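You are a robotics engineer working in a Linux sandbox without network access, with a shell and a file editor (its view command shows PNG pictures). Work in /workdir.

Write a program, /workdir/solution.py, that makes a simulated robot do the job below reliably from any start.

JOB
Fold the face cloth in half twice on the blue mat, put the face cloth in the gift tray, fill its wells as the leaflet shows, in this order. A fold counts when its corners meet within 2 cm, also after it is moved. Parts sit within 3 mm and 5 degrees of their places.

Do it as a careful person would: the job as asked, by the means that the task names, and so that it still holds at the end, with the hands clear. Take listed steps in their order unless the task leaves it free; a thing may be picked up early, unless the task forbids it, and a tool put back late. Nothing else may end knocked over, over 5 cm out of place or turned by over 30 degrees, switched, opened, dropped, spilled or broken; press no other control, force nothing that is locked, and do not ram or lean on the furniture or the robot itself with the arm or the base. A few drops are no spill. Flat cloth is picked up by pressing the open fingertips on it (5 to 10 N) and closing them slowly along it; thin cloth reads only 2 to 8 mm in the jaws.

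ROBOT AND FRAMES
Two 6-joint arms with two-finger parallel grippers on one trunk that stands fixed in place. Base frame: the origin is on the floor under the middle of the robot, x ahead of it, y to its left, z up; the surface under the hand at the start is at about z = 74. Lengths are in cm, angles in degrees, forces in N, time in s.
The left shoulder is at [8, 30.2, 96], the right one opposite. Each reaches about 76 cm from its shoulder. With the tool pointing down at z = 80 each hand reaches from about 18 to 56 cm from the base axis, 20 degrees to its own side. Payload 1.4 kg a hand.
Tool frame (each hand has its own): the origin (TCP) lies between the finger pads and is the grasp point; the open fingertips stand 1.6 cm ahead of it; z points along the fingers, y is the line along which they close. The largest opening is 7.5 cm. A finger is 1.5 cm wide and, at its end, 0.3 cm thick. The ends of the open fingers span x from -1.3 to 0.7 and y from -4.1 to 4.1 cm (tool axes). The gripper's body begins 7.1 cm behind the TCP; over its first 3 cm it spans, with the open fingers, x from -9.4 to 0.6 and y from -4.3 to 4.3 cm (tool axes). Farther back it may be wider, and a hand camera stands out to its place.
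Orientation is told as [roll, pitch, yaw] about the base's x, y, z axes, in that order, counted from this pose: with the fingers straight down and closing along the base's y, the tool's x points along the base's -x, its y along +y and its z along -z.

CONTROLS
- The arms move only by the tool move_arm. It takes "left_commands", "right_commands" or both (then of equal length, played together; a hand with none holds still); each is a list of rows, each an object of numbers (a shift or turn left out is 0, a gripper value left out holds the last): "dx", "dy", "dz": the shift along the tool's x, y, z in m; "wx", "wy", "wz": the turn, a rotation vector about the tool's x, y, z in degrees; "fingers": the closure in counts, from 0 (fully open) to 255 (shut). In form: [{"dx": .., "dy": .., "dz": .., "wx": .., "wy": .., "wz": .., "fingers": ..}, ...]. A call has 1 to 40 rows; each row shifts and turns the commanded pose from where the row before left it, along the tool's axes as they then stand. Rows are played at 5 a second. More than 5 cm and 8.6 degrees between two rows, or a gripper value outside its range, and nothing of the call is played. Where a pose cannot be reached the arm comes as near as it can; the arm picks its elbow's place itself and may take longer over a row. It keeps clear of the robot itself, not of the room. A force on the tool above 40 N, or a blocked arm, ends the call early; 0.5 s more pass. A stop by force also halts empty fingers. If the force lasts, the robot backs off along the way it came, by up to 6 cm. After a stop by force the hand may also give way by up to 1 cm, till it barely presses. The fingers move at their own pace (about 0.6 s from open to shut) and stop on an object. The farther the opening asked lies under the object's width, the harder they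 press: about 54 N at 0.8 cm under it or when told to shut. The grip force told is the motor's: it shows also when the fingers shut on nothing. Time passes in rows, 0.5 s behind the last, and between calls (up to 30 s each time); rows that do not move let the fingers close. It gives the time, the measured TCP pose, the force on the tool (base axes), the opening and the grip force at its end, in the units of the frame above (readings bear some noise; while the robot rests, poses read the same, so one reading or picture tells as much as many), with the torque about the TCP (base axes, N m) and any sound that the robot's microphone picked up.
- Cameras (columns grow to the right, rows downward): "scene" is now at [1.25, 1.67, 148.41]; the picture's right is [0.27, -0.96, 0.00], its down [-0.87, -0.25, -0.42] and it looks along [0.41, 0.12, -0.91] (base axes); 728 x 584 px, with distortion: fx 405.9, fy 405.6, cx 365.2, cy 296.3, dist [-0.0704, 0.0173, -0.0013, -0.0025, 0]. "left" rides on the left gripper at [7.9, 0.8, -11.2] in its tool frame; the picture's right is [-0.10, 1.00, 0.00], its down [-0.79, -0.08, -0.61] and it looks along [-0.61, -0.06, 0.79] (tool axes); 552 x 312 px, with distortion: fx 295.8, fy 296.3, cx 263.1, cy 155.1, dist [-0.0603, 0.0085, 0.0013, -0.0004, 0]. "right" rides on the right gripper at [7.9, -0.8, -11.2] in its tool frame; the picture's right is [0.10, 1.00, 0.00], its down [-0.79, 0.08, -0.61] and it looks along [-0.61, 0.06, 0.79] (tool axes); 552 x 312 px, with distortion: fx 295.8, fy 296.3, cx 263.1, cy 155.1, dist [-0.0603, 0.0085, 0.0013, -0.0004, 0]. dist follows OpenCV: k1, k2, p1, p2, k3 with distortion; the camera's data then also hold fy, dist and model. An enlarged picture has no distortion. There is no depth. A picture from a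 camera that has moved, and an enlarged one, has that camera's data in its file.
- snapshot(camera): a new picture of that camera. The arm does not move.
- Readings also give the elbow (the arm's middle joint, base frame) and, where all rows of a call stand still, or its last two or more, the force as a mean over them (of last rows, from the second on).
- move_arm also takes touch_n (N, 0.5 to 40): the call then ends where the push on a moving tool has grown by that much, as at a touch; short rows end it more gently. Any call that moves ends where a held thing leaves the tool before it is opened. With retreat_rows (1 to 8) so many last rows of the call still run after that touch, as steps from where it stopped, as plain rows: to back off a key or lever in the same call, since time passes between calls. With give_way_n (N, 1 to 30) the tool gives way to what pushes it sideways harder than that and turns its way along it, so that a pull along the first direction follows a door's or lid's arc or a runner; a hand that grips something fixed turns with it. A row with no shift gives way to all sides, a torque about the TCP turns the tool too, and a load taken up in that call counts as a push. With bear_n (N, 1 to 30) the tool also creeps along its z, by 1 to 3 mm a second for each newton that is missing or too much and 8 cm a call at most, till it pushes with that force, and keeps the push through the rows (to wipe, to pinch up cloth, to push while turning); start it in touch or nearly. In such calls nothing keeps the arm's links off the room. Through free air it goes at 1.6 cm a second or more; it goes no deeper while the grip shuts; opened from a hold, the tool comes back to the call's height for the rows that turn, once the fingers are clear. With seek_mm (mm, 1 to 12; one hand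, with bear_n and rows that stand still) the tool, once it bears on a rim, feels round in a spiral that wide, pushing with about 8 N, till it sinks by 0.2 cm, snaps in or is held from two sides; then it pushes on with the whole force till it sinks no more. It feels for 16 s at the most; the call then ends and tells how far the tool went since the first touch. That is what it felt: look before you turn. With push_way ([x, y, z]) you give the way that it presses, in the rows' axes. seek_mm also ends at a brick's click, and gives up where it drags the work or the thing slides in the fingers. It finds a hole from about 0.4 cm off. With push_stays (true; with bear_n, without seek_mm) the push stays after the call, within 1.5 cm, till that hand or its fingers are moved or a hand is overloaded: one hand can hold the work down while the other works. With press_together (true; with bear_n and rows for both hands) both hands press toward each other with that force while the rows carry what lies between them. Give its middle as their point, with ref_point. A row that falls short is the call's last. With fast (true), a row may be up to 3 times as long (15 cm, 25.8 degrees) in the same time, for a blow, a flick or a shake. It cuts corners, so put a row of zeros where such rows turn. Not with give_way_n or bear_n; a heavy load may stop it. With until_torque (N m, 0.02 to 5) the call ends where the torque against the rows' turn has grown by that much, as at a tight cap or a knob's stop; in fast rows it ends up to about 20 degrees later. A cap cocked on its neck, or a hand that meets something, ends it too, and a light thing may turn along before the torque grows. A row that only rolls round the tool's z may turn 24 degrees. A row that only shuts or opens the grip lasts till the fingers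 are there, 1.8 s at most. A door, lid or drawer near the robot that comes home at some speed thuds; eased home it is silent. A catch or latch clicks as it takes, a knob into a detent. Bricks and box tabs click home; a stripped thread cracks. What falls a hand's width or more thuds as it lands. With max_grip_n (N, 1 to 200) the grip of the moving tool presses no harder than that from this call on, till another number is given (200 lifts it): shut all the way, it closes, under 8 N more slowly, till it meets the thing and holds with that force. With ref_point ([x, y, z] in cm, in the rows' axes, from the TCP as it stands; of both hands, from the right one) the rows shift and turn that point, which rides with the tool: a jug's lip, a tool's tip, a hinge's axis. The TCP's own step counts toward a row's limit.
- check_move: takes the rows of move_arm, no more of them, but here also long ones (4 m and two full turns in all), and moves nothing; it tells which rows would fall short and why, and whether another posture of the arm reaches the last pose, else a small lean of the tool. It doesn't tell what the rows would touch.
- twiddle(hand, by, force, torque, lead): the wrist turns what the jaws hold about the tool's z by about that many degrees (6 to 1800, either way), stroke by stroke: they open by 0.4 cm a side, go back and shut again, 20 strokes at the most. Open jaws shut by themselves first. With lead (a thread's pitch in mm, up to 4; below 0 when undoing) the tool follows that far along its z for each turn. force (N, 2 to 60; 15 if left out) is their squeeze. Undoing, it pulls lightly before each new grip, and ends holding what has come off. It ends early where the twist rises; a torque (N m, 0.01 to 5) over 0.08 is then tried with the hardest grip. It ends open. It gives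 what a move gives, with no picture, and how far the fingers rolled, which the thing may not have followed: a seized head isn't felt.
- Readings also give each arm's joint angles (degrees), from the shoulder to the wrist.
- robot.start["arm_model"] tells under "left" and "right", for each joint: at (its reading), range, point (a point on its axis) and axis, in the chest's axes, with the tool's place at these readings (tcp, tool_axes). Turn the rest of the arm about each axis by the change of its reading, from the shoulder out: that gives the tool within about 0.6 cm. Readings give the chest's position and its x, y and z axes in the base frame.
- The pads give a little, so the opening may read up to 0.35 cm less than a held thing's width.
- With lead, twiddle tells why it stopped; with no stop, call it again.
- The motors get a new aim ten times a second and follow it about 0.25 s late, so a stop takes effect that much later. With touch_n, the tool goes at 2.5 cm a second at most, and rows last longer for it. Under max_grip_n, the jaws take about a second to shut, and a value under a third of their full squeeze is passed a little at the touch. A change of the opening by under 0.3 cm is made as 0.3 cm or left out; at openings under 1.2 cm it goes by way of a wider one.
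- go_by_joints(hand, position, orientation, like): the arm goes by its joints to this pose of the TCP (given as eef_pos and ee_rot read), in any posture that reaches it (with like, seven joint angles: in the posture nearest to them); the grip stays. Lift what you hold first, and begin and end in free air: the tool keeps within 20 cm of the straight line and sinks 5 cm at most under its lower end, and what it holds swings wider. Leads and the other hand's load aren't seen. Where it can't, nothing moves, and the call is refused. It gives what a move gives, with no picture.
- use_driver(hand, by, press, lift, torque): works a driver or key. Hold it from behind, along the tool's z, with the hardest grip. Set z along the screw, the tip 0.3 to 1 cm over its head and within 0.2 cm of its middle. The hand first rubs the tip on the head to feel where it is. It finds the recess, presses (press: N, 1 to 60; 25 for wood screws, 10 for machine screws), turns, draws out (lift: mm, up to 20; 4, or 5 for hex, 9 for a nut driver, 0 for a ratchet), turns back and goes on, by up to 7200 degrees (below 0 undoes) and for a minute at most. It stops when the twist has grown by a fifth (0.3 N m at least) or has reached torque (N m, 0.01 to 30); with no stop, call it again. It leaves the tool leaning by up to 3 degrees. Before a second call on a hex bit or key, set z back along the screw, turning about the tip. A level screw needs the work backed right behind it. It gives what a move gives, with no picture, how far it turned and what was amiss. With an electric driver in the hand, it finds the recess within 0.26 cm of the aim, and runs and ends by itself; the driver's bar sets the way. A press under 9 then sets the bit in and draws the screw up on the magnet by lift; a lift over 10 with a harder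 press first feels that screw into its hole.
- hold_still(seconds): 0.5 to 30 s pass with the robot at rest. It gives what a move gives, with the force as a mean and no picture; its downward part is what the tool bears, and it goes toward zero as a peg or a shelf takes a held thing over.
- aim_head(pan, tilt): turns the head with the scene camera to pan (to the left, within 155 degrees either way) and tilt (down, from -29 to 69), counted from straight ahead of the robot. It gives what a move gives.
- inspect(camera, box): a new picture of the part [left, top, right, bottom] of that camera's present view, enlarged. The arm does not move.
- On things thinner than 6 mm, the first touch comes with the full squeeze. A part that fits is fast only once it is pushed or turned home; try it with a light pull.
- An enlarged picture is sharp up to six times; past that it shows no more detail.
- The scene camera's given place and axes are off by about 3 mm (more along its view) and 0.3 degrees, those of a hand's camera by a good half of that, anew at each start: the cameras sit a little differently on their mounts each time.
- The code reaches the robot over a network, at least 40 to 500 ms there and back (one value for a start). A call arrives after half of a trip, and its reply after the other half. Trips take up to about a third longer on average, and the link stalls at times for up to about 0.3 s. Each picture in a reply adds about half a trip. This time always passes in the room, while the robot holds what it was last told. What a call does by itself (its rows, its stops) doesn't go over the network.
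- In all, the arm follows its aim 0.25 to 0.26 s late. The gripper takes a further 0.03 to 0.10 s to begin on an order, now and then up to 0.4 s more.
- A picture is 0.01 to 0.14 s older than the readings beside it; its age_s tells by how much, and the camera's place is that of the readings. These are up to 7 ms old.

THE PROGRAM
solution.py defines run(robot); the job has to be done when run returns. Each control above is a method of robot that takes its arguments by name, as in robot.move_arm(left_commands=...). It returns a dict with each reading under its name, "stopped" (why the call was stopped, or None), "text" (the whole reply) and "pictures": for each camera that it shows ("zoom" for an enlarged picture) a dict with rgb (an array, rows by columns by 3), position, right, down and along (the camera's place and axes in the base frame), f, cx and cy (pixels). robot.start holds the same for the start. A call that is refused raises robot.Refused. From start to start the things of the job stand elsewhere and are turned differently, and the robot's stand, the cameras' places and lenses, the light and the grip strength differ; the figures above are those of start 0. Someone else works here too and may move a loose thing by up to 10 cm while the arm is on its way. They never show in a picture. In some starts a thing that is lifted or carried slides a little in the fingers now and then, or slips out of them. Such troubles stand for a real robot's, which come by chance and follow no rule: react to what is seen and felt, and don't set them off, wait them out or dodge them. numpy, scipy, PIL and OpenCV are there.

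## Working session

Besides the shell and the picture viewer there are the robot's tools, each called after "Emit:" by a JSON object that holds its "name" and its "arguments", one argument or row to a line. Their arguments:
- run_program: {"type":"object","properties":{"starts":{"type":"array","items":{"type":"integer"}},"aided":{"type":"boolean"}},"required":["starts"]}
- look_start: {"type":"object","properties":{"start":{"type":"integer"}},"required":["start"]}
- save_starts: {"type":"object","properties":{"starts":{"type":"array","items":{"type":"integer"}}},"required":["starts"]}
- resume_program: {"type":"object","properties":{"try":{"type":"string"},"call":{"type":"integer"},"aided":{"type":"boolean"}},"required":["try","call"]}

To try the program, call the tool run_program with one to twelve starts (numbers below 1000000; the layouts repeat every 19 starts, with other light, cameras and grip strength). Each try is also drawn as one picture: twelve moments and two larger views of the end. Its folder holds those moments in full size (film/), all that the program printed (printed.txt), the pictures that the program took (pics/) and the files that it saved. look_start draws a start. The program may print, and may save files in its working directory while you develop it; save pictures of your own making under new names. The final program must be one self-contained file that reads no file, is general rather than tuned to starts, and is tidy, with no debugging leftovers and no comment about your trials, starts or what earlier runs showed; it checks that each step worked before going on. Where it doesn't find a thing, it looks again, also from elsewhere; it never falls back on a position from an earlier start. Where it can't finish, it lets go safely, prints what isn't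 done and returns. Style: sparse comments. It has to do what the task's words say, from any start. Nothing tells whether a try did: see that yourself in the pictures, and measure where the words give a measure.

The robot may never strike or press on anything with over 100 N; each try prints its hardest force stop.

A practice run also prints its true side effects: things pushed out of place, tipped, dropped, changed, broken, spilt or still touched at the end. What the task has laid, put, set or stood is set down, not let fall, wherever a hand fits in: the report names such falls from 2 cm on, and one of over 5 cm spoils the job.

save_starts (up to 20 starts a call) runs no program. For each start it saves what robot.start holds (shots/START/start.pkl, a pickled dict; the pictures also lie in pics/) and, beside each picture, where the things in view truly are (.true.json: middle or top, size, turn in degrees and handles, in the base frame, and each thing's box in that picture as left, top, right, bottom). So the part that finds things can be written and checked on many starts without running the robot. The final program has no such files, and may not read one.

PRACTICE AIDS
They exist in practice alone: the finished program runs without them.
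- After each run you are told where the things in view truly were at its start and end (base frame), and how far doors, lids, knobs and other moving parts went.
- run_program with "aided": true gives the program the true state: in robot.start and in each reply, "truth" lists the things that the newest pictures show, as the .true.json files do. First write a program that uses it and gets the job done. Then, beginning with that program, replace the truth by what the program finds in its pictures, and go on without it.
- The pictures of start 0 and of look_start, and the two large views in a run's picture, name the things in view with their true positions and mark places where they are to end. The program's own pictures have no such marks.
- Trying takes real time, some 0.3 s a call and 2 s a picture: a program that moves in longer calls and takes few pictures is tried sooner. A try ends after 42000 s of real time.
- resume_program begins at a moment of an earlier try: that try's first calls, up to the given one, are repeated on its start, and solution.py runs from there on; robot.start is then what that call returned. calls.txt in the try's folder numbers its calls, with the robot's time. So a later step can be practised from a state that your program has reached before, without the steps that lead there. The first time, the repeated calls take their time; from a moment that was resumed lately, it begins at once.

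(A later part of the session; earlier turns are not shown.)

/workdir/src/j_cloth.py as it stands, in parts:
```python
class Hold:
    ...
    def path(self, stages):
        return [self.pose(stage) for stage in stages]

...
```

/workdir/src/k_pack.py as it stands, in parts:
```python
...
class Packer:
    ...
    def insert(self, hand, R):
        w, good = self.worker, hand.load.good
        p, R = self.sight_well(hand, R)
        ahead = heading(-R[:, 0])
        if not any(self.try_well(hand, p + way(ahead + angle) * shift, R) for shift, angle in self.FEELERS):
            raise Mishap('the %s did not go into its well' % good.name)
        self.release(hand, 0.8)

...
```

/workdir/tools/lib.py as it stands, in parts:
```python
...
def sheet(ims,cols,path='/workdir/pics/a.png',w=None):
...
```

```bash
cd /workdir; sed 's#/ *[0-9]* # #' data/r029_97/log.txt | awk '/PLAN brush/{c++} c>=1' | grep -v 'wood\|tray x' | cut -c1-170 | awk '/PLAN soap/{s=1} /PLAN brush/{s=0} !s' | tail -52
```

```text
 460    2r  l[28.3 59.  77.6] e[ 0  1 -1] Fz2 o4.39 [28.9 59.2 76.6] t0 y22.0
 462    1r max_grip_n  l[28.4 59.  77.6] e[ 0  1 -1] Fz3 o2.52 [28.8 59.6 76.7] t0 y21.0
 463    2r  l[28.3 59.  83.2] e[-1  0 -2] Fz-2 o2.52 [28.8 59.5 82.2] t0 y21.0
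 470    28r  l[40.1 -2.2 81.7] e[-2 -1  5] Fz1 o2.52 [40.2 -2.3 80.7] t1 y-84.0 WELL[-1  0]
 470     feel d[-3 -1  8] r[0 1 1] s1.08 [40.1 -2.3 80.6] t1 y-84.0 WELL[-2  0]
 470     well d[  3   4 -38] r[ 0  0 -1] s0.00 [40.1 -2.3 80.6] t1 y-84.0 WELL[-2  0]
 472    4r  l[40.3 -1.8 80.4] e[ 0  0 -1] Fz2 o2.52 [40.4 -2.  79.4] t1 y-84.0 WELL[1 3]
 472     feel d[-1  0  0] r[0 0 0] s1.10 [40.4 -2.  79.4] t1 y-84.0 WELL[1 3]
 472     well d[  1   0 -25] r[ 0  0 -1] s0.00 [40.4 -2.  79.4] t1 y-84.0 WELL[1 3]
 474    3r  l[40.4 -1.7 79.7] e[ 0  0 -1] Fz-0 o2.52 [40.4 -1.9 78.6] t0 y-83.0 WELL[1 4]
 474 > try_well
 474     AIM brush left lean 10 w 2.6 [-4.  1.]
 476    8r bear_n  l[40.4 -1.6 78.4] e[0 0 0] Fz8 o2.52 [40.5 -1.9 77.5] t1 y-83.0 WELL[2 4]
 476 < try_well True
 477    1r  l[40.4 -1.7 78.5] e[ 0 -1  1] Fz1 o3.40 [40.5 -1.9 77.4] t0 y-83.0 WELL[2 4]
 479    4r  l[40.4 -1.1 83.8] e[ 1  1 -7] Fz-2 o3.40 [40.5 -1.9 77.4] t0 y-83.0 WELL[2 4]
 485    29r  l[-1.  62.5 98.9] e[-1  2 -1] Fz0 o3.40 [40.5 -1.9 77.4] t0 y-83.0 WELL[2 4]
 485     seat brush in 1.13 free 1.27 d[10  1 -6] t8 [40.5 -1.9 77.4] t0 y-83.0 WELL[2 4]
 485 == brush [40.5 -1.9 77.4] t0 y-83.0 WELL[2 4]
 528 PLAN brush [40.5 -2.2 77.3] tilt 3 s1.26 [40.5 -1.9 77.4] t0 y-83.0 WELL[2 4] -> left yaw 277 lean 10 w2.6 fit 0.7 None
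 553    1r  l[-0.2 62.7 99.1] e[7 4 1] Fz-1 o4.43 [40.5 -1.9 77.4] t0 y-83.0 WELL[2 4]
 559    28r  l[40.3 -0.7 84.5] e[3 2 1] Fz-1 o4.43 [40.5 -1.9 77.4] t0 y-83.0 WELL[2 4]
 559     pick d[ 2 -1  0] r[-1  2  0] s1.24 [40.5 -1.9 77.4] t0 y-83.0 WELL[2 4]
 561    2r  l[40.6 -1.2 82.1] e[3 2 2] Fz1 o4.43 [40.5 -1.9 77.4] t0 y-83.0 WELL[2 4]
 562    1r  l[40.3 -1.2 81.8] e[ 0  1 -1] Fz-0 o4.43 [40.5 -1.9 77.4] t0 y-83.0 WELL[2 4]
 562     pick d[-2 -1  1] r[ 0 -1  0] s1.25 [40.5 -1.9 77.4] t0 y-83.0 WELL[2 4]
 563    1r  l[40.3 -1.7 80.2] e[0 1 0] Fz1 o4.43 [40.5 -1.9 77.4] t0 y-83.0 WELL[2 4]
 564    2r  l[40.4 -1.9 78.5] e[0 1 0] Fz2 o4.43 [40.5 -1.9 77.4] t0 y-83.0 WELL[2 4]
 565    1r max_grip_n  l[40.5 -1.9 78.4] e[ 0  1 -1] Fz0 o2.54 [40.7 -1.9 77.6] t1 y-83.0 WELL[4 3]
 566    1r  l[40.4 -1.9 79.8] e[-1  0 -4] Fz-2 o2.54 [40.6 -1.9 78.9] t1 y-83.0 WELL[3 4]
 567    1r  l[40.2 -2.  81.2] e[ 0 -1 -1] Fz-0 o2.54 [40.2 -2.3 80.3] t2 y-84.0 WELL[-1  0]
 567     feel d[-3  1  4] r[0 0 0] s1.11 [40.2 -2.3 80.3] t2 y-84.0 WELL[-1  0]
 567     well d[  1   3 -35] r[ 0 -1  0] s0.00 [40.2 -2.3 80.3] t2 y-84.0 WELL[-1  0]
 569    3r  l[40.3 -1.8 80.3] e[-1  0  1] Fz0 o2.52 [40.3 -2.  79.6] t2 y-84.0 WELL[0 3]
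 569     feel d[0 0 0] r[0 0 0] s1.14 [40.3 -2.  79.6] t2 y-84.0 WELL[0 3]
 569     well d[  1   0 -27] r[0 0 0] s0.00 [40.3 -2.  79.6] t2 y-84.0 WELL[0 3]
 571    3r  l[40.3 -1.8 79.5] e[0 0 1] Fz0 o2.52 [40.4 -2.  78.7] t2 y-84.0 WELL[1 3]
 571 > try_well
 571     AIM brush left lean 10 w 2.6 [-3.  1.]
 573    8r bear_n  l[40.3 -1.7 78.2] e[0 0 0] Fz6 o2.52 [40.4 -2.  77.5] t1 y-84.0 WELL[1 3]
 573 < try_well True
 574    1r  l[40.3 -1.8 78.3] e[0 0 1] Fz0 o3.42 [40.4 -2.1 76.8] t10 y-84.0 WELL[1 2]
 576    4r  l[40.2 -1.1 83.6] e[ 0  2 -7] Fz-2 o3.42 [40.4 -2.1 76.8] t10 y-84.0 WELL[1 2]
 582    29r  l[-0.9 62.3 99. ] e[0 0 0] Fz-2 o3.42 [40.4 -2.1 76.8] t10 y-84.0 WELL[1 2]
 582     seat brush in 1.24 free 1.33 d[  5  -2 -11] t16 [40.4 -2.1 76.8] t10 y-84.0 WELL[1 2]
 582 == brush [40.4 -2.1 76.8] t10 y-84.0 WELL[1 2]
 582     seat tin in 1.36 free 1.38 d[-1 -3  0] t2 [45.9  3.  75.9] t0 y9.0 WELL[ 0 -1]
 582     seat fizzer in 1.36 free 1.37 d[ 4 -1 -5] t3 [46.6 -3.1 76.1] t0 y42.0 WELL[0 0]
 582     seat bottle in 1.34 free 1.34 d[ 1  0 -5] t1 [45.2  9.2 78.3] t0 y127.0 WELL[-1  1]
 582     seat brush in 1.24 free 1.32 d[  6  -1 -11] t13 [40.4 -2.1 76.8] t10 y-84.0 WELL[1 2]
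 582 PRINT The cloth is folded and in the tray, and the wells are filled.
 582 == end tin [ 0 -1] fizzer [0 0] bottle [-1  1] brush [1 2] soap [1 1] [[32.5,7.8,77.0],[30.8,7.3,74.8],[31.1,8.2,75.1],[32.7,8.4,75.0]] o0.26 t77.8 1-0(-1.7 -0.5) 2-
```

```bash
cd /workdir; cat src/f_goods.py
```

```text
COARSE, FINE = (0.35, 0.3), (0.2, 0.15, 0.12, 0.1, 0.08, 0.06, 0.06, 0.05)


class Good:
    """A thing to be packed: its edges and the colours of its skin, about its middle, with z up."""

    def __init__(self, name, size, handle, cue, rests):
        self.name, self.size, self.handle, self.cue = name, np.array(size, float), handle, cue
        self.round = size[0] == size[1]
        self.rests = [from_rotvec(r) for r in rests]
        self.edges, self.skin = [], []

    def rim(self, radius, z, below, above):
        """A ring between two faces, each given by the slope of its normal."""
        for a in np.linspace(0, 360, int(14 * radius), endpoint=False):
            normals = [way(a) * np.cos(np.radians(s)) + UP * np.sin(np.radians(s)) for s in (below, above)]
            self.edges.append((way(a) * radius + UP * z, way(a + 90), *normals, np.zeros(3)))

    def barrel(self, radius, low, high, colours):
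        for a in range(0, 360, 15):
            for z in np.linspace(low, high, int((high - low) / 0.6) + 2)[1:-1]:
                self.edges.append((way(a) * radius + UP * z, UP, way(a - 7.5), way(a + 7.5), np.ones(3)))
                if a % 30 == 0:
                    self.skin.append((way(a) * radius + UP * z, way(a), colours))

    def disc(self, radius, z, colours):
        for p in np.vstack([circle(0.8 * radius, n=12), circle(0.4 * radius, n=6)]):
            self.skin.append((at(p, z), UP * np.sign(z), colours))

    def line(self, a, b, one, other):
        a, b = np.array(a, float), np.array(b, float)
        n = int(dist(a, b) / 0.5)
        self.edges += [(a + (b - a) * (i + 0.5) / n, unit(b - a), one, other, np.zeros(3)) for i in range(n)]

    def block(self, half, lift, colours):
        axes, half = np.eye(3), np.array(half, float)
        for i in range(3):
            u, v, w = (axes[(i + k) % 3] for k in range(3))
            for s in (-1, 1):
                for t in (-1, 1):
                    mid = (s * v + t * w) * half + UP * lift
                    self.line(mid - u * (half - 0.2), mid + u * (half - 0.2), s * v, t * w)
                for a in np.linspace(-1, 1, int(half @ v / 0.45) + 1):
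                    for b in np.linspace(-1, 1, int(half @ w / 0.45) + 1):
                        p = s * u * half + (a * v + b * w) * (half - 0.4) + UP * lift
                        self.skin.append((p, s * u, colours(p, s * u)))

    def done(self):
        self.points, self.tangents, self.one, self.other, smooth = np.array(self.edges, np.float32).swapaxes(0, 1)
        self.smooth = smooth[:, 0] > 0
        self.spots, self.normals = (np.array([s[k] for s in self.skin], np.float32) for k in (0, 1))
        self.paints = {c: np.array([s[2] == c for s in self.skin]) for c in {s[2] for s in self.skin} if c}
        self.hull = np.vstack([self.points[~self.smooth], self.spots])
        self.corners = self.hull[np.unique((self.hull @ grid(*[(-1, -0.4, 0, 0.4, 1)] * 3).T).argmax(0))]
        return self

    def extent(self, direction):
        """Its size along one of its own axes, or across a round one."""
        return self.size[np.argmax(np.abs(direction))]

    def levelled(self, R):
        """The nearest axes with which it lies still on a level top."""
        up = R[:, np.argmax(abs(R[2]))]
        if self.round:
            up = R[:, 2] if abs(R[2, 2]) > 0.7 else unit(UP - R[:, 2] * R[2, 2])
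        up = up * np.sign(up[2])
        return turn(np.cross(up, UP), np.degrees(np.arccos(min(up[2], 1)))) @ R


def make_goods():
    """The goods, in the leaflet's order."""
    upright, on_side, over = (0, 0, 0), (90, 0, 0), (180, 0, 0)
    tin = Good('tin', (4.6, 4.6, 2.8), 0.85, 'white cream', (upright, on_side, over))
    tin.rim(2.21, 1.37, 0, 90), tin.rim(2.18, -1.37, -90, 0)
    tin.barrel(2.21, -1.4, 1.4, ''), tin.disc(2.1, 1.4, 'white cream'), tin.disc(2.1, -1.4, '')

    fizzer = Good('fizzer', (3.8, 3.8, 3.2), 0.65, 'cyan', (upright, on_side))
    fizzer.rim(1.83, 1.11, 0, 80), fizzer.rim(1.84, -1.54, -90, 0)
    fizzer.barrel(1.85, -1.6, 1.2, 'cyan'), fizzer.disc(1.6, 1.45, 'cyan white'), fizzer.disc(1.7, -1.6, 'cyan white')

    bottle = Good('bottle', (3.2, 3.2, 7.6), 0.0, 'amber', (upright, on_side))
    bottle.rim(1.56, -3.75, -90, 0), bottle.rim(1.56, 1.12, 0, 25), bottle.rim(0.96, 3.77, 0, 90), bottle.rim(0.96, 2.28, 0, 0)
    bottle.barrel(1.57, -3.8, 1.2, 'amber cream'), bottle.barrel(0.94, 2.3, 3.8, 'black')
    bottle.disc(0.95, 3.8, 'black'), bottle.disc(1.5, -3.8, 'amber')
    bottle.skin += [(way(a) * 1.45 + UP * z, way(a) + 0.4 * UP, 'amber') for a in range(0, 360, 20) for z in (0.8, 1.3)]

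    soap = Good('soap', (6.4, 2.4, 4.6), 0.8, 'purple', (upright, on_side, (0, 90, 0)))
    soap.block((3.14, 1.14, 2.22), 0, lambda p, n: 'cream white' if abs(p[0]) < 1.7 else 'purple')
    for x in (-1.77, 1.77):
        for s in (-1, 1):
            soap.line((x, s * 1.2, -2.2), (x, s * 1.2, 2.2), [0, s, 0], [0, s, 0])
            soap.line((x, -1.1, s * 2.3), (x, 1.1, s * 2.3), s * UP, s * UP)

    brush = Good('brush', (7.2, 2.6, 3.5), 0.3, 'bristles', (upright, on_side, over))
    brush.block((3.5, 1.25, 1.06), -0.58, lambda p, n: '' if n[2] > 0 else 'brown wood')
    brush.skin += [((0.745 * i, 0.72 * j, 1.75), UP, 'tips') for i in range(-4, 5) for j in (-1, 0, 1)]
    brush.skin += [((0.75 * i, 0.6 * j, 1.2), unit([0, j, 0.3]), 'bristles') for i in range(-4, 5) for j in (-1, 1)]
    return [g.done() for g in (tin, fizzer, bottle, brush, soap)]


class Sight:
    """A picture made ready for matching the goods; nothing shows below the floor."""

    def __init__(self, view, mat, near, hidden=None, floor=0.0, sharpest=22.0):
        scale = view.f[0] / dist(view.pos, near)
        self.view = view.scaled(min(1.0, sharpest / scale))
        self.scale = min(scale, sharpest)
        self.open = np.ones((self.view.h, self.view.w), np.float32)
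        if hidden is not None:
            self.open -= cv2.resize(hidden, (self.view.w, self.view.h), interpolation=cv2.INTER_NEAREST)
        self.open[[0, -1]] = self.open[:, [0, -1]] = 0
        self.floor = floor
        self.maps = colour_shares(self.view, mat)
        light = cv2.GaussianBlur(np.log(self.view.rgb.astype(np.float32) + 25), (0, 0), 0.9)
        gy, gx = np.gradient(light, axis=(0, 1))
        power = (gx * gx + gy * gy).sum(-1) + 0.035 ** 2
        self.maps['slant'] = np.dstack([(gx * gx - gy * gy).sum(-1) / power, 2 * (gx * gy).sum(-1) / power])
        grey = light.mean(-1)
        spots = self.soften(grey, 0.1) - self.soften(grey, 0.35)
        self.maps['tips'] = np.clip(spots / 0.12, -0.5, 1) * np.minimum(1, self.get('white cream', 0) + 0.3)
        self.maps['bristles'] = np.clip(self.soften(np.minimum(abs(spots), 0.15), 0.4) / 0.1, 0, 1) ** 2

    def soften(self, image, blur):
        return cv2.GaussianBlur(image, (0, 0), max(0.3, blur * self.scale))

    def get(self, names, blur):
        if (names, blur) not in self.maps:
            image = sum(self.maps[n] for n in names.split())
            if names == 'tips':
                image = ndi.maximum_filter(image, 1 + 2 * int(2.2 * blur * self.scale))
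            image = self.soften(image, blur)
            self.maps[names, blur] = image * np.hypot(1, 0.75 * blur * self.scale) if names == 'slant' else np.minimum(image, 1)
        return self.maps[names, blur]

    def match(self, good, places, axes, blur):
        """How well the edges and the colours agree, for each of these poses."""
        axes, places = np.asarray(axes, np.float32), np.asarray(places, np.float32)[:, None]
        eye = (self.view.pos.astype(np.float32) - places) @ axes
        back = axes.swapaxes(1, 2)
        a, b = (((eye - good.points) * n).sum(-1) > 0 for n in (good.one, good.other))
        points, spots = good.points @ back + places, good.spots @ back + places
        px = self.view.project(points)
        t = self.view.project(points + 0.1 * good.tangents @ back) - px
        weight = np.where(good.smooth, a ^ b, a | b) * sample(self.open, px) * (points[..., 2] > self.floor)
        slant = sample(self.get('slant', blur), px)
        agree = -(slant[..., 0] * (t[..., 0] ** 2 - t[..., 1] ** 2) + slant[..., 1] * 2 * t[..., 0] * t[..., 1])
        agree = np.tanh(1.5 * agree / ((t * t).sum(-1) + 0.1))
        edges = (agree * weight).sum(1) / (weight.sum(1) + 3)
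        px = self.view.project(spots)
        facing = np.clip(((eye - good.spots) * good.normals).sum(-1) / np.linalg.norm(eye, axis=-1), 0, 0.5)
        facing, total, count = facing * sample(self.open, px) * (spots[..., 2] > self.floor), 0, 0
        for paint, which in good.paints.items():
            seen = facing[:, which].sum(1) + 1.5
            total += (sample(self.get(paint, blur / 2), px[:, which]) * facing[:, which]).sum(1) / seen
            count += 1 - 1.5 / seen
        return edges, (total + 0.05) / (count + 0.2)

    def score(self, good, places, axes, blur):
        edges, colours = self.match(good, places, axes, blur)
        return edges + 0.6 * colours


def climb(score, x, spread, blurs, count=160):
    """Finds the best x nearby: random trials, drawn ever closer round the best ones."""
    dice, x, spread = np.random.default_rng(0), np.array(x, float), np.array(spread, float)
    shape = np.diag(spread ** 2)
    for blur in blurs:
        trials = np.vstack([x, dice.multivariate_normal(x, shape, count)])
        best = trials[np.argsort(-score(trials, blur))[:count // 8]]
        weights = np.linspace(1, 0.2, len(best))
        shape = 0.3 * shape + 0.7 * np.cov((best - x).T, aweights=weights) + 0.25 * np.outer(best[0] - x, best[0] - x)
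        x = np.average(best, 0, weights)
    return x, float(score(x[None], blurs[-1])[0])


class Found:
    """A good as it was seen."""

    def __init__(self, good, p, R, score=0.0):
        self.good, self.p, self.R, self.score = good, p, R, score

    def solid(self):
        return self.good.hull @ self.R.T + self.p


def seated(good, tray):
    return Found(good, tray.well(good.name) + UP * good.size[2] / 2, turn(UP, tray.pose[2] + 90))


def free_fit(sight, found, axes, spread, blurs):
    """The pose nearby that fits best, shifted along and turned about these axes by about that spread."""
    def poses(x):
        x = x * spread
        return found.p + x[:, :3] @ axes.T, from_rotvec(x[:, 3:] @ axes.T) @ found.R

    def score(x, blur):
        return sight.score(found.good, *poses(x), blur) - 0.01 * (np.sqrt(1 + dot(x, x)) - 1)
    x, value = climb(score, np.zeros(6), np.ones(6), blurs)
    return Found(found.good, *(a[0] for a in poses(x[None])), value)


class Ground:
    """How high above the mat the things are on which a good may lie."""
    CELL, LOW = 0.1, np.array([0.0, -70.0])

    def __init__(self, board, tray, cloth_packed):
        compartment = tray.HEIGHT + 0.4 if cloth_packed else tray.FLOOR
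        parts = [(board, board.OUTLINE, board.HEIGHT), (tray, tray.OUTLINE, tray.HEIGHT), (tray, tray.INLAY, tray.FOAM),
                 (tray, rectangle((9.5, 9.5), tray.COMPARTMENT[:2]), compartment)]
        self.exact = np.zeros((1700, 900), np.float32)
        for thing, outline, height in parts + [(tray, well, tray.FLOOR) for well in tray.WELLS.values()]:
            cv2.fillConvexPoly(self.exact, self.cells(thing.world(at(outline, 0))), height)
        self.least, self.most = cv2.erode(self.exact, np.ones((7, 7))), cv2.dilate(self.exact, np.ones((7, 7)))

    def cells(self, points):
        return np.round((points[..., :2] - self.LOW) / self.CELL).clip(0, [899, 1699]).astype(np.int32)

    def under(self, points, heights):
        cells = self.cells(points)
        return heights[cells[..., 1], cells[..., 0]]

    def rest(self, good, rest, x):
        """Poses from rows of (x, y, yaw, two tilts), let down on the ground, and how unlikely each is."""
        places, axes, tilt = at(x[:, :2], MAT_Z), from_rotvec(x[:, 2:3] * UP) @ rest, at(x[:, 3:], 0)
        low = self.under(places, self.least)
        uneven = self.under(good.hull @ axes.swapaxes(1, 2) + places[:, None], self.most).max(1) > low
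        axes = from_rotvec(tilt * uneven[:, None]) @ axes
        hull = good.hull @ axes.swapaxes(1, 2)
        heights = self.under(hull + places[:, None], self.exact)
        on_low = low - hull[..., 2].min(1)
        on_high = np.where(heights > low[:, None], heights - hull[..., 2], 0).max(1)
        gap = np.minimum(abs(on_low - on_high), np.linalg.norm(tilt, axis=1) / 10 + (on_high > on_low))
        gap *= uneven & (self.under(places, self.most) == low)
        places[:, 2] += np.maximum(on_low, on_high)
        return places, axes, 0.08 * gap + (1e-3 if good.round else 3e-3) * np.linalg.norm(tilt, axis=1)


def settle_fit(sight, good, rest, x, ground, spread, blurs):
    def score(x, blur):
        places, axes, odd = ground.rest(good, rest, x)
        return sight.score(good, places, axes, blur) - odd - 0.06 * (rest[2, 2] < 0.9)
    x, value = climb(score, x, spread, blurs)
    places, axes, _ = ground.rest(good, rest, x[None])
    return Found(good, places[0], axes[0], value)


def refit(sight, found, ground, spread, blurs):
    rest = found.good.levelled(found.R)
    return settle_fit(sight, found.good, rest, np.r_[found.p[:2], 0, to_rotvec(found.R @ rest.T)[:2]], ground, spread, blurs)


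def seek_good(sight, good, ground, area):
    """The likeliest pose of a good within that outline."""
    cue = sight.get(good.cue, 0.9) - 0.7 * sight.get(good.cue, 3.0)
    rows, cols = np.nonzero((cue == ndi.maximum_filter(cue, int(3 * sight.scale))) & (cue > 0.03) & (sight.open > 0))
    peaks = sight.view.on_level(np.c_[cols, rows], MAT_Z + 2.8)[np.argsort(-cue[rows, cols])]
    seeds, steps = [], np.arange(-1.8, 1.9, 0.6)
    for peak in peaks[outside_by(area, peaks) < 0][:5]:
        for k, rest in enumerate(good.rests):
            upright = abs(rest[2, 2]) > 0.9
            yaws = [0] if good.round and upright else np.arange(0, 180 if good.name == 'soap' or upright else 360, 15)
            x = grid(peak[0] + steps, peak[1] + steps, yaws, [0], [0])
            value = sight.score(good, *ground.rest(good, rest, x)[:2], 0.3)
            seeds.append((value.max(), k, x[value.argmax()]))
    seeds.sort(key=lambda seed: -seed[0])
    seeds = [seed for seed in seeds if seed[1] == 0][:2] + [seed for seed in seeds if seed[1] > 0][:3]
    found = [settle_fit(sight, good, good.rests[k], x, ground, (0.4, 0.4, 7, 10, 10), (0.25, 0.2, 0.15, 0.12, 0.08, 0.08))
             for _, k, x in seeds]
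    return max(found, key=lambda one: one.score, default=None)
```

```bash
cd /workdir; python3 -c "
import sys; sys.path.insert(0,'tools')
from lib import *
fs=['runs/029_start97/g026_feel_brush.png','runs/029_start97/g025_pick_brush.png','runs/029_start99/g038_feel_soap.png','runs/029_start89/g041_pick_soap.png','runs/029_start89/g043_pick_soap.png','runs/029_start90/g037_feel_brush.png']
sheet([Image.open(f) for f in fs],2,w=760)"; cat tools/t47.py
```

```text
"""true offset of the held good against the expected and the fitted one, at each feel"""
import sys; sys.path.insert(0,'tools')
exec(open('/workdir/tools/t9.py').read().split("if __name__")[0])
np.set_printoptions(precision=1,suppress=True,linewidth=200)
for r in sys.argv[1:]:
    print('---',r)
    for f in sorted(glob.glob(r+'/g*_feel.pkl')):
        d=pickle.load(open(f,'rb')); t=d['truth'][NAMES[d['name']]]; tr=d['truth']['gift tray']
        off=at(d['tray'][:2]-np.array(tr['centre'][:2]),0)
        c=np.array(t['centre'])+off
        print(f[-13:-9],'%-7s'%d['name'],'lean %3.0f'%tilt_of(-d['R']),'before',(10*(d['before'][0]-c)@d['R']).round().astype(int),'seen',(10*(d['seen'][0]-c)@d['R']).round().astype(int),'tilt true',t['tilt'],'before %.0f seen %.0f'%(tilt_of(d['before'][1]),tilt_of(d['seen'][1])))Traceback (most recent call last):
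  File "<string>", line 5, in <module>
    sheet([Image.open(f) for f in fs],2,w=760)
           ~~~~~~~~~~^^^
    fp = builtins.open(filename, "rb")
FileNotFoundError: [Errno 2] No such file or directory: 'runs/029_start97/g025_pick_brush.png'
```

View /workdir/pics/a.png

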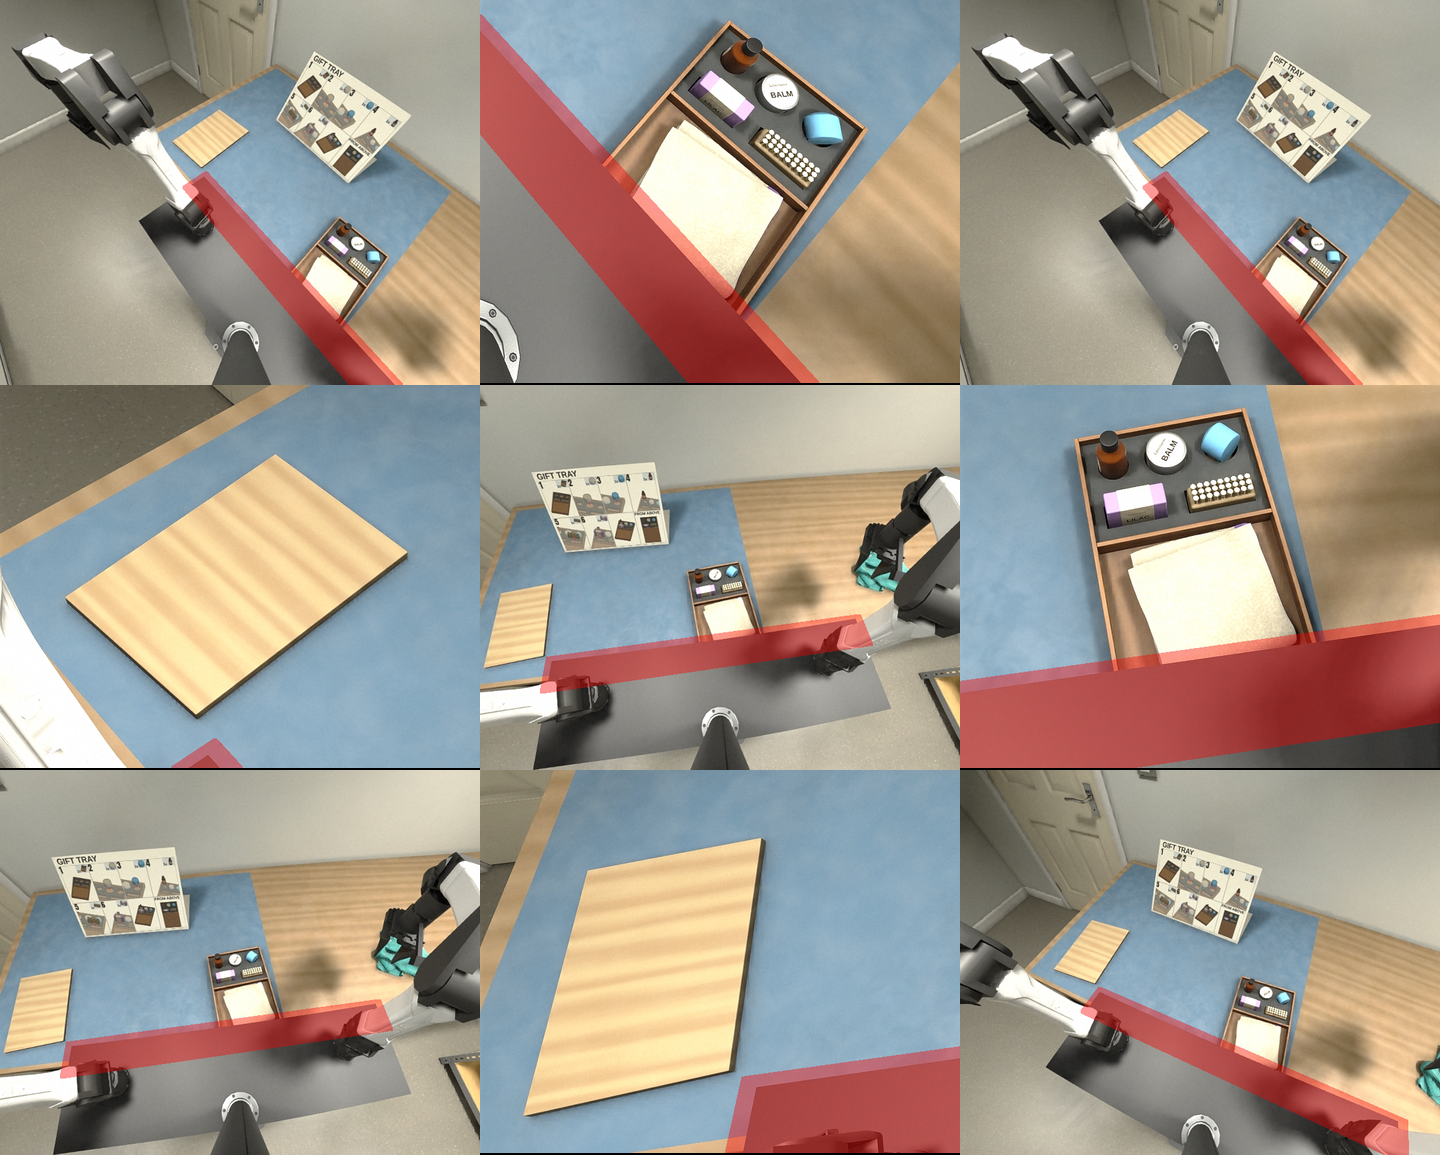

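```bash
cd /workdir; rm -f pics/a.png; python3 -c "
import sys; sys.path.insert(0,'tools')
from lib import *
fs=['runs/029_start97/g026_feel_brush.png','runs/029_start97/g024_feel_brush.png','runs/029_start99/g038_feel_soap.png','runs/029_start89/g041_pick_soap.png','runs/029_start89/g043_pick_soap.png','runs/029_start90/g037_feel_brush.png']
sheet([Image.open(f) for f in fs],2,w=700)"; python3 tools/t47.py data/r029_* | cut -c1-100 | awk '{printf "%s\n",$0}' | sed 's/  */ /g' | paste - - | cut -c1-200
```

```text
--- data/r029_88	g003 tin lean 30 before [0 0 1] seen [-2 0 1] tilt true 1 before 0 seen 1
g005 tin lean 30 before [-2 -1 0] seen [-2 -1 1] tilt true 1 before 0 seen 0	g012 fizzer lean 30 before [-2 -1 5] seen [-3 -1 3] tilt true 2 before 0 seen 1
g014 fizzer lean 31 before [-5 0 1] seen [-3 0 1] tilt true 1 before 0 seen 1	g019 bottle lean 20 before [-1 2 4] seen [-1 2 1] tilt true 1 before 0 seen 0
g021 bottle lean 20 before [-2 2 1] seen [-1 2 2] tilt true 1 before 0 seen 1	g026 brush lean 20 before [-3 1 1] seen [-4 1 0] tilt true 1 before 0 seen 0
g028 brush lean 20 before [-3 -2 0] seen [-3 -1 -2] tilt true 1 before 0 seen 0	g033 soap lean 30 before [ 0 -1 0] seen [0 0 0] tilt true 1 before 1 seen 0
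g035 soap lean 29 before [0 0 0] seen [0 0 0] tilt true 0 before 1 seen 1	--- data/r029_89
g003 tin lean 10 before [ 3 1 -1] seen [0 0 3] tilt true 1 before 0 seen 0	g006 tin lean 10 before [-3 2 6] seen [-3 2 4] tilt true 1 before 1 seen 1
g008 tin lean 11 before [-2 2 4] seen [-2 3 4] tilt true 1 before 1 seen 1	g013 fizzer lean 10 before [2 2 1] seen [1 2 2] tilt true 1 before 0 seen 1
g016 fizzer lean 10 before [-3 0 2] seen [-2 -1 1] tilt true 1 before 0 seen 1	g018 fizzer lean 10 before [-1 0 1] seen [-2 0 1] tilt true 1 before 1 seen 1
g023 bottle lean 54 before [4 1 3] seen [2 1 3] tilt true 2 before 1 seen 1	g026 bottle lean 10 before [-4 2 4] seen [-3 2 0] tilt true 0 before 0 seen 0
g028 bottle lean 10 before [-2 1 1] seen [-2 1 1] tilt true 1 before 0 seen 1	g033 brush lean 10 before [2 2 1] seen [0 0 4] tilt true 1 before 0 seen 0
g036 brush lean 10 before [-4 0 6] seen [-1 0 -1] tilt true 0 before 0 seen 0	g038 brush lean 10 before [-1 1 -1] seen [-1 0 0] tilt true 1 before 0 seen 0
--- data/r029_90	g003 tin lean 10 before [ 2 1 -1] seen [ 1 -1 0] tilt true 2 before 0 seen 0
g006 tin lean 10 before [-5 1 6] seen [-2 1 3] tilt true 1 before 0 seen 0	g008 tin lean 10 before [-2 -1 4] seen [-2 -1 4] tilt true 1 before 1 seen 1
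g013 fizzer lean 10 before [0 1 1] seen [-1 1 2] tilt true 1 before 1 seen 0	g018 fizzer lean 29 before [-1 0 2] seen [-1 1 1] tilt true 2 before 1 seen 0
g020 fizzer lean 30 before [0 1 2] seen [-1 2 3] tilt true 1 before 1 seen 2	g025 bottle lean 30 before [ 2 1 -1] seen [-1 1 0] tilt true 1 before 0 seen 1
g027 bottle lean 30 before [-2 0 0] seen [-2 0 0] tilt true 1 before 1 seen 1	g032 brush lean 10 before [-1 0 1] seen [0 0 2] tilt true 1 before 0 seen 1
g035 brush lean 9 before [-2 0 6] seen [-2 1 7] tilt true 1 before 1 seen 2	g037 brush lean 11 before [-1 2 8] seen [-1 2 7] tilt true 2 before 1 seen 1
--- data/r029_91	g003 tin lean 20 before [-2 0 4] seen [-2 1 5] tilt true 1 before 0 seen 0
g005 tin lean 19 before [-2 1 6] seen [-3 1 5] tilt true 2 before 1 seen 0	g010 fizzer lean 30 before [-3 1 5] seen [-1 0 3] tilt true 1 before 0 seen 0
g012 fizzer lean 30 before [-1 -2 2] seen [-1 -2 1] tilt true 1 before 1 seen 1	g017 bottle lean 20 before [1 0 2] seen [1 0 2] tilt true 1 before 0 seen 0
g019 bottle lean 19 before [0 1 2] seen [0 1 2] tilt true 1 before 1 seen 1	g024 brush lean 20 before [1 1 5] seen [-1 2 0] tilt true 1 before 0 seen 1
g026 brush lean 20 before [-4 3 -2] seen [-2 2 0] tilt true 2 before 0 seen 0	g031 soap lean 10 before [-1 2 0] seen [1 1 0] tilt true 0 before 0 seen 1
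g033 soap lean 10 before [0 0 1] seen [0 0 1] tilt true 0 before 0 seen 0	--- data/r029_97
g003 tin lean 10 before [ 1 -1 0] seen [-3 0 3] tilt true 1 before 0 seen 0	g005 tin lean 10 before [-4 -3 3] seen [-4 -3 4] tilt true 1 before 0 seen 0
g010 fizzer lean 20 before [-3 -1 1] seen [-2 0 0] tilt true 1 before 0 seen 1	g012 fizzer lean 19 before [-2 -3 0] seen [-3 -2 1] tilt true 2 before 0 seen 1
g017 bottle lean 9 before [-2 -2 0] seen [-2 -1 1] tilt true 1 before 1 seen 1	g019 bottle lean 11 before [-1 -2 1] seen [-1 -2 2] tilt true 1 before 0 seen 0
g024 brush lean 10 before [-1 0 -1] seen [-4 0 7] tilt true 1 before 1 seen 1	g026 brush lean 10 before [-3 -1 7] seen [-3 -1 7] tilt true 1 before 0 seen 0
g031 soap lean 29 before [0 0 1] seen [-2 0 1] tilt true 1 before 1 seen 1	g033 soap lean 30 before [-2 1 0] seen [-2 0 1] tilt true 1 before 0 seen 1
g042 brush lean 10 before [-1 1 1] seen [-3 1 5] tilt true 2 before 0 seen 1	g044 brush lean 10 before [-3 1 7] seen [-3 1 7] tilt true 2 before 0 seen 0
--- data/r029_99	g003 tin lean 40 before [ 0 -2 -2] seen [-1 -1 -1] tilt true 2 before 0 seen 0
g005 tin lean 39 before [-1 -2 -2] seen [-1 -1 0] tilt true 2 before 1 seen 1	g011 fizzer lean 10 before [5 2 1] seen [7 3 3] tilt true 1 before 0 seen 0
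g014 fizzer lean 10 before [-1 0 2] seen [-3 0 1] tilt true 1 before 0 seen 1	g016 fizzer lean 10 before [-3 0 1] seen [-3 0 2] tilt true 1 before 1 seen 1
g021 bottle lean 30 before [-1 0 1] seen [-1 0 2] tilt true 2 before 0 seen 0	g023 bottle lean 29 before [-1 1 2] seen [0 1 2] tilt true 1 before 1 seen 1
g028 brush lean 10 before [5 0 0] seen [4 0 1] tilt true 1 before 1 seen 0	g031 brush lean 10 before [-4 0 4] seen [-1 0 -3] tilt true 1 before 0 seen 1
g033 brush lean 10 before [-1 0 -3] seen [-2 1 0] tilt true 1 before 1 seen 0	g038 soap lean 30 before [ -4 -1 -12] seen [ 0 -1 -6] tilt true 8 before 0 seen 1
g040 soap lean 30 before [ 0 0 -7] seen [ 1 0 -9] tilt true 8 before 1 seen 1	g042 soap lean 29 before [ 1 0 -8] seen [0 0 1] tilt true 9 before 0 seen 3
g045 soap lean 10 before [-2 -2 1] seen [-2 0 0] tilt true 1 before 1 seen 0	g047 soap lean 10 before [-3 0 1] seen [-2 0 0] tilt true 0 before 1 seen 1
```

View /workdir/pics/a.png

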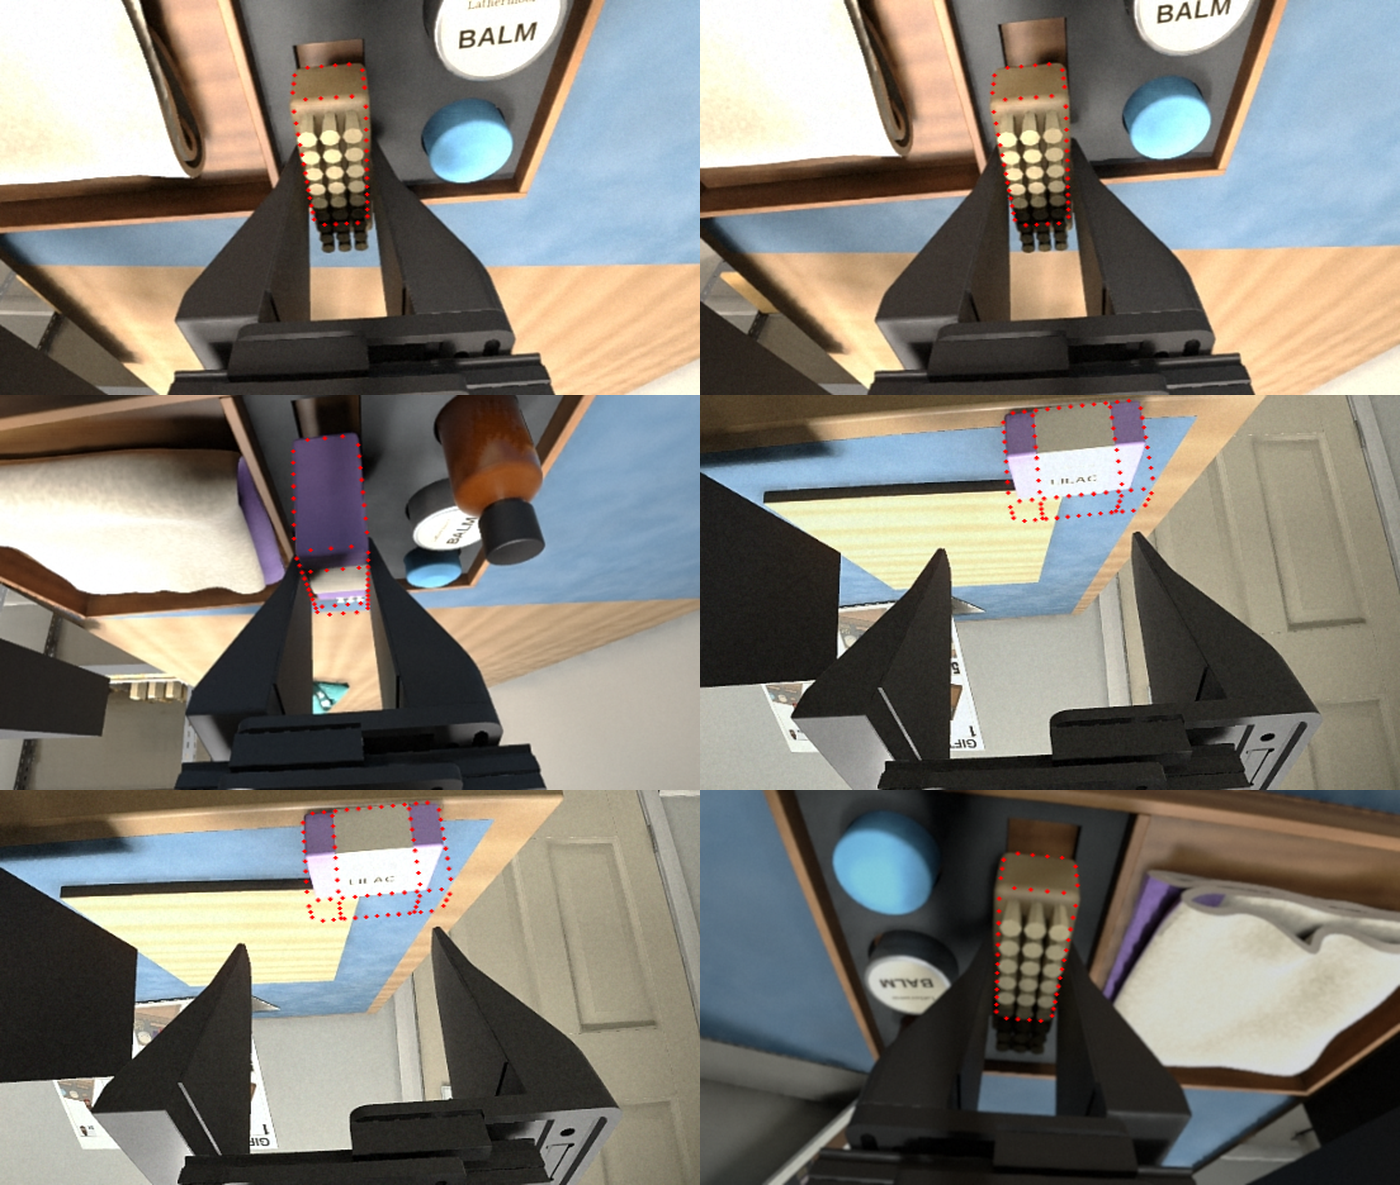

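```bash
cd /workdir; sed 's#/ *[0-9]* # #' data/r029_89/log.txt | grep 'PLAN soap\|== ready' | cut -c1-190 | head -8; sed 's#/ *[0-9]* # #' data/r029_89/log.txt | awk '/PLAN soap/{c++} c==1' | grep -v wood | cut -c1-150| head -12;  sed 's#/ *[0-9]* # #' data/r029_90/log.txt | grep 'PLAN brush\|seat brush\|PRINT' | cut -c1-170 | head -12; cat tools/t9.py | head -30; cat tools/fake.py
```

```text
  77 == ready (3, array([-0.4,  0. ,  0.2,  0.2, -0.2,  2.4])) (3, array([-0.5,  0.1,  0.2,  2.1, -1.9,  2.4])) fizzer 1.28 tin 1.21 brush 1.05 bottle 0.85 soap 1.28
 610 PLAN soap [15.5 53.8 76.3] tilt 0 s1.32 [15.5 55.6 75.2] t90 y-86.0 -> left yaw 363 lean 40 w6.4 fit 0.9 None
 626 PLAN soap [15.5 53.8 76.3] tilt 0 s1.32 [15.5 55.6 75.2] t90 y-86.0 -> left yaw 364 lean 40 w6.4 fit 0.9 None
 660 PLAN soap [15.5 53.8 76.3] tilt 0 s1.32 [15.5 55.6 75.2] t90 y-86.0 -> left yaw 364 lean 40 w6.4 fit 0.9 None
 696 PLAN soap [15.5 53.8 76.3] tilt 0 s1.33 [15.5 55.6 75.2] t90 y-86.0 -> left yaw 363 lean 40 w6.4 fit 0.9 None
 733 PLAN soap [ 33.2 -10.6  79.6] tilt 9 s0.45 [15.5 55.6 75.2] t90 y-86.0 -> left yaw -0 lean 10 w2.4 fit 0.9 [32.5  9.  76.3]
 780 PLAN soap [ 18.9 -10.9  79.7] tilt 8 s0.61 [15.5 55.6 75.2] t90 y-86.0 -> right yaw 358 lean 0 w2.4 fit 0.9 [32.5  9.  76.3]
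 823 PLAN soap [ 19.9 -10.2  80.4] tilt 91 s0.56 [15.5 55.6 75.2] t90 y-86.0 -> left yaw 344 lean -10 w2.4 fit 1.0 [35.5  9.  77.2]
 610 PLAN soap [15.5 53.8 76.3] tilt 0 s1.32 [15.5 55.6 75.2] t90 y-86.0 -> left yaw 363 lean 40 w6.4 fit 0.9 None
 616    1r  l[-1.3 62.1 98.9] e[-4 -1 -1] Fz1 o7.50 [15.5 55.6 75.2] t90 y-86.0
 620    15r  l[10.8 53.4 82.3] e[ 0 -1  1] Fz1 o7.50 [15.5 55.6 75.2] t90 y-86.0
 620     pick d[-21  16  -1] r[1 1 0] s0.60 [15.5 55.6 75.2] t90 y-86.0
 620 PRINT Trying again, as the soap is not where it was.
 620 > back_off
 621    1r  l[10.8 53.4 82.3] e[0 0 0] Fz1 o7.50 [15.5 55.6 75.2] t90 y-86.0
 623    4r  l[ 8.8 53.2 87.7] e[ 1  0 -2] Fz-2 o7.50 [15.5 55.6 75.2] t90 y-86.0
 626    15r  l[-0.8 62.4 99.2] e[1 1 2] Fz-1 o7.50 [15.5 55.6 75.2] t90 y-86.0
 378 PRINT Trying again, as the fizzer is not where it was.
 477 PLAN brush [26.4 37.8 76.2] tilt 8 s1.20 [25.9 37.6 76.3] t9 y70.0 -> left yaw 70 lean 10 w2.6 fit 1.0 [32.5  9.  75.8]
 511 PLAN brush [32.6  9.1 75.6] tilt 0 s1.11 [31.9  9.  75.7] t0 y60.0 -> right yaw 61 lean 10 w2.6 fit 1.0 None
 551     seat brush in 1.08 free 1.29 d[ 4 -6 -3] t13 [ 42.3 -23.4  76.8] t10 y91.0 WELL[ 0 -1]
 551 PRINT Trying again, as the brush does not sit in its well.
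 551 PLAN brush [ 39.1 -12.3  79.1] tilt 161 s1.09 [ 42.3 -23.4  76.8] t10 y91.0 WELL[ 0 -1] -> left yaw 267 lean 40 w2.6 fit 0.8 [32.5  9.  77.6]
 576 PRINT Trying again, as the brush is not where it was.
 586 PLAN brush [40.7 36.5 77.1] tilt 151 s0.89 [ 42.3 -23.4  76.8] t10 y91.0 WELL[ 0 -1] -> left yaw 347 lean 40 w2.6 fit 0.8 [32.5  9.  77.6]
 630 PRINT Trying again, as the brush is not where it was.
 639 PRINT Trying again, as the brush is out of reach.
 639 PLAN brush [21.4 44.7 76.6] tilt 180 s0.90 [ 42.3 -23.4  76.8] t10 y91.0 WELL[ 0 -1] -> left yaw 74 lean -20 w2.6 fit 1.0 [32.5  9.  75.8]
 672 PRINT Trying again, as the fingers did not close on the brush.
import sys,time; sys.path.insert(0,'tools')
from lib import *
load('a_geom','d_wood','e_colour','f_goods'); np.set_printoptions(precision=1,suppress=True,linewidth=200)
def T(d,n,k='centre'): return [t for t in d['truth'] if t['name']==n and k in t][0]
NAMES=dict(tin='balm tin',fizzer='bath fizzer',bottle='bath oil bottle',brush='nail brush',soap='lilac soap')
def draw(im,v,f,col=(255,0,0)):
    g=f.good;eye=(v.pos-f.p)@f.R;a,b=(((eye-g.points)*n).sum(-1)>0 for n in(g.one,g.other));vis=np.where(g.smooth,a^b,a|b)
    for q in v.project(g.points[vis]@f.R.T+f.p): cv2.circle(im,tuple(np.round(q*8).astype(int)),10,col,-1,cv2.LINE_AA,3)
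    for c,w in g.paints.items():
        if c=='tips':
            for q in v.project(g.spots[w]@f.R.T+f.p): cv2.circle(im,tuple(np.round(q*8).astype(int)),12,(0,160,0),-1,cv2.LINE_AA,3)
if __name__=='__main__':
  G=make_goods();ims=[]
  for n in eval(sys.argv[1]):
    d=pickle.load(open(f'data/survey{n}.pkl','rb')); v=asview(d['scene'],View);z=asview(d['goods'],View)
    mat=mat_colour(v,cover(v,[np.c_[rectangle((18,35),(42,20)),np.full(4,74)]]))
    bd=Board(d['wood'][1]);off=bd.pose[:2]-T(d,'goods board')['centre'][:2]
    S=Sight(z,mat,at(bd.pose,74));t0=time.time();o=[]
    for g in G:
        F=seek_good(S,g,bd,lambda p:(p[:,0]>12)&(p[:,0]<58)&(p[:,1]<82)&(p[:,1]>24));f=F[0];t=T(d,NAMES[g.name])
        other=max([x.score for x in F if dist(x.p,f.p)>2 or x.rest is not f.rest]+[0])
        s1=f.score
        if NAMES[g.name] in d:
            zz=asview(d[NAMES[g.name]],View);S2=Sight(zz,mat,f.p)
            f=settle_fit([S2],g,f.rest,f.x,bd,(.2,.2,3,6,6),(.15,.1,.08,.06,.04,.04,.04))
            im=zz.rgb.copy();draw(im,zz,f);h,w=im.shape[:2];r=int(min(h,w)*.34);ims.append(im[h//2-r:h//2+r,w//2-r:w//2+r])
        o.append('%s %s t%d/%d %.2f(%.2f)>%.2f'%(g.name[:2],str((f.p-t['centre']-at(off,0))*10).replace('.',',')[1:-1].replace('  ',' '),np.degrees(np.arccos(min(1,f.R[2,2]))),t['tilt'],s1,other,f.score))
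    print(n,' | '.join(o),'%.0fs'%(time.time()-t0))
  sheet(ims[:20],5,w=290)
"""Offline stand-in: a Worker filled from a saved survey, with no robot behind it."""
import sys; sys.path.insert(0,'/workdir/tools')
exec(open('/workdir/tools/t9.py').read().split("if __name__")[0])
load('b_kin','c_motion','g_clothsee','h_room','i_worker','j_cloth','k_pack')
class Robot:
    class Refused(Exception): pass
    def __init__(s,n): s.start=pickle.load(open(f'/workdir/shots/{n}/start.pkl','rb'));s.rows=0;s.calls=0
    def aim_head(s,**k): pass
    def move_arm(s,left_commands=None,right_commands=None,**k):
        s.calls+=1;s.rows+=len(left_commands or right_commands);out={'stopped':None}
        for r in (left_commands or [])+(right_commands or []):
            assert np.linalg.norm([r.get(k,0) for k in('dx','dy','dz')])<.05 and np.linalg.norm([r.get(k,0) for k in('wx','wy','wz')])<8.6,r
        for h in s.w.hands: out.update({h.name+'_eef_pos':h.order[0],h.name+'_ee_rot':to_rpy(h.order[1]),h.name+'_gripper_force':20,h.name+'_opening':max(h.width,.4)})
        return out
def worker(n):
    d=pickle.load(open(f'/workdir/data/survey{n}.pkl','rb'));r=Robot(n);w=r.w=Worker(r);w.d=d
    w.snap=lambda h=None:asview(d['scene'],View);w.park();w.find_mat()
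    w.note_tray(Tray(d['wood'][0]));w.board=Board(d['wood'][1]);w.room.put('board',[w.board.box()]);w.ground=Ground(w.board,w.tray,False)
    F=pickle.load(open('/workdir/data/found%d.pkl'%n,'rb'))
    for g in w.goods: w.place(Found(g,*F[g.name][:3]))
    w.zoom=lambda *a:asview(d['face cloth'],View)
    return w
```

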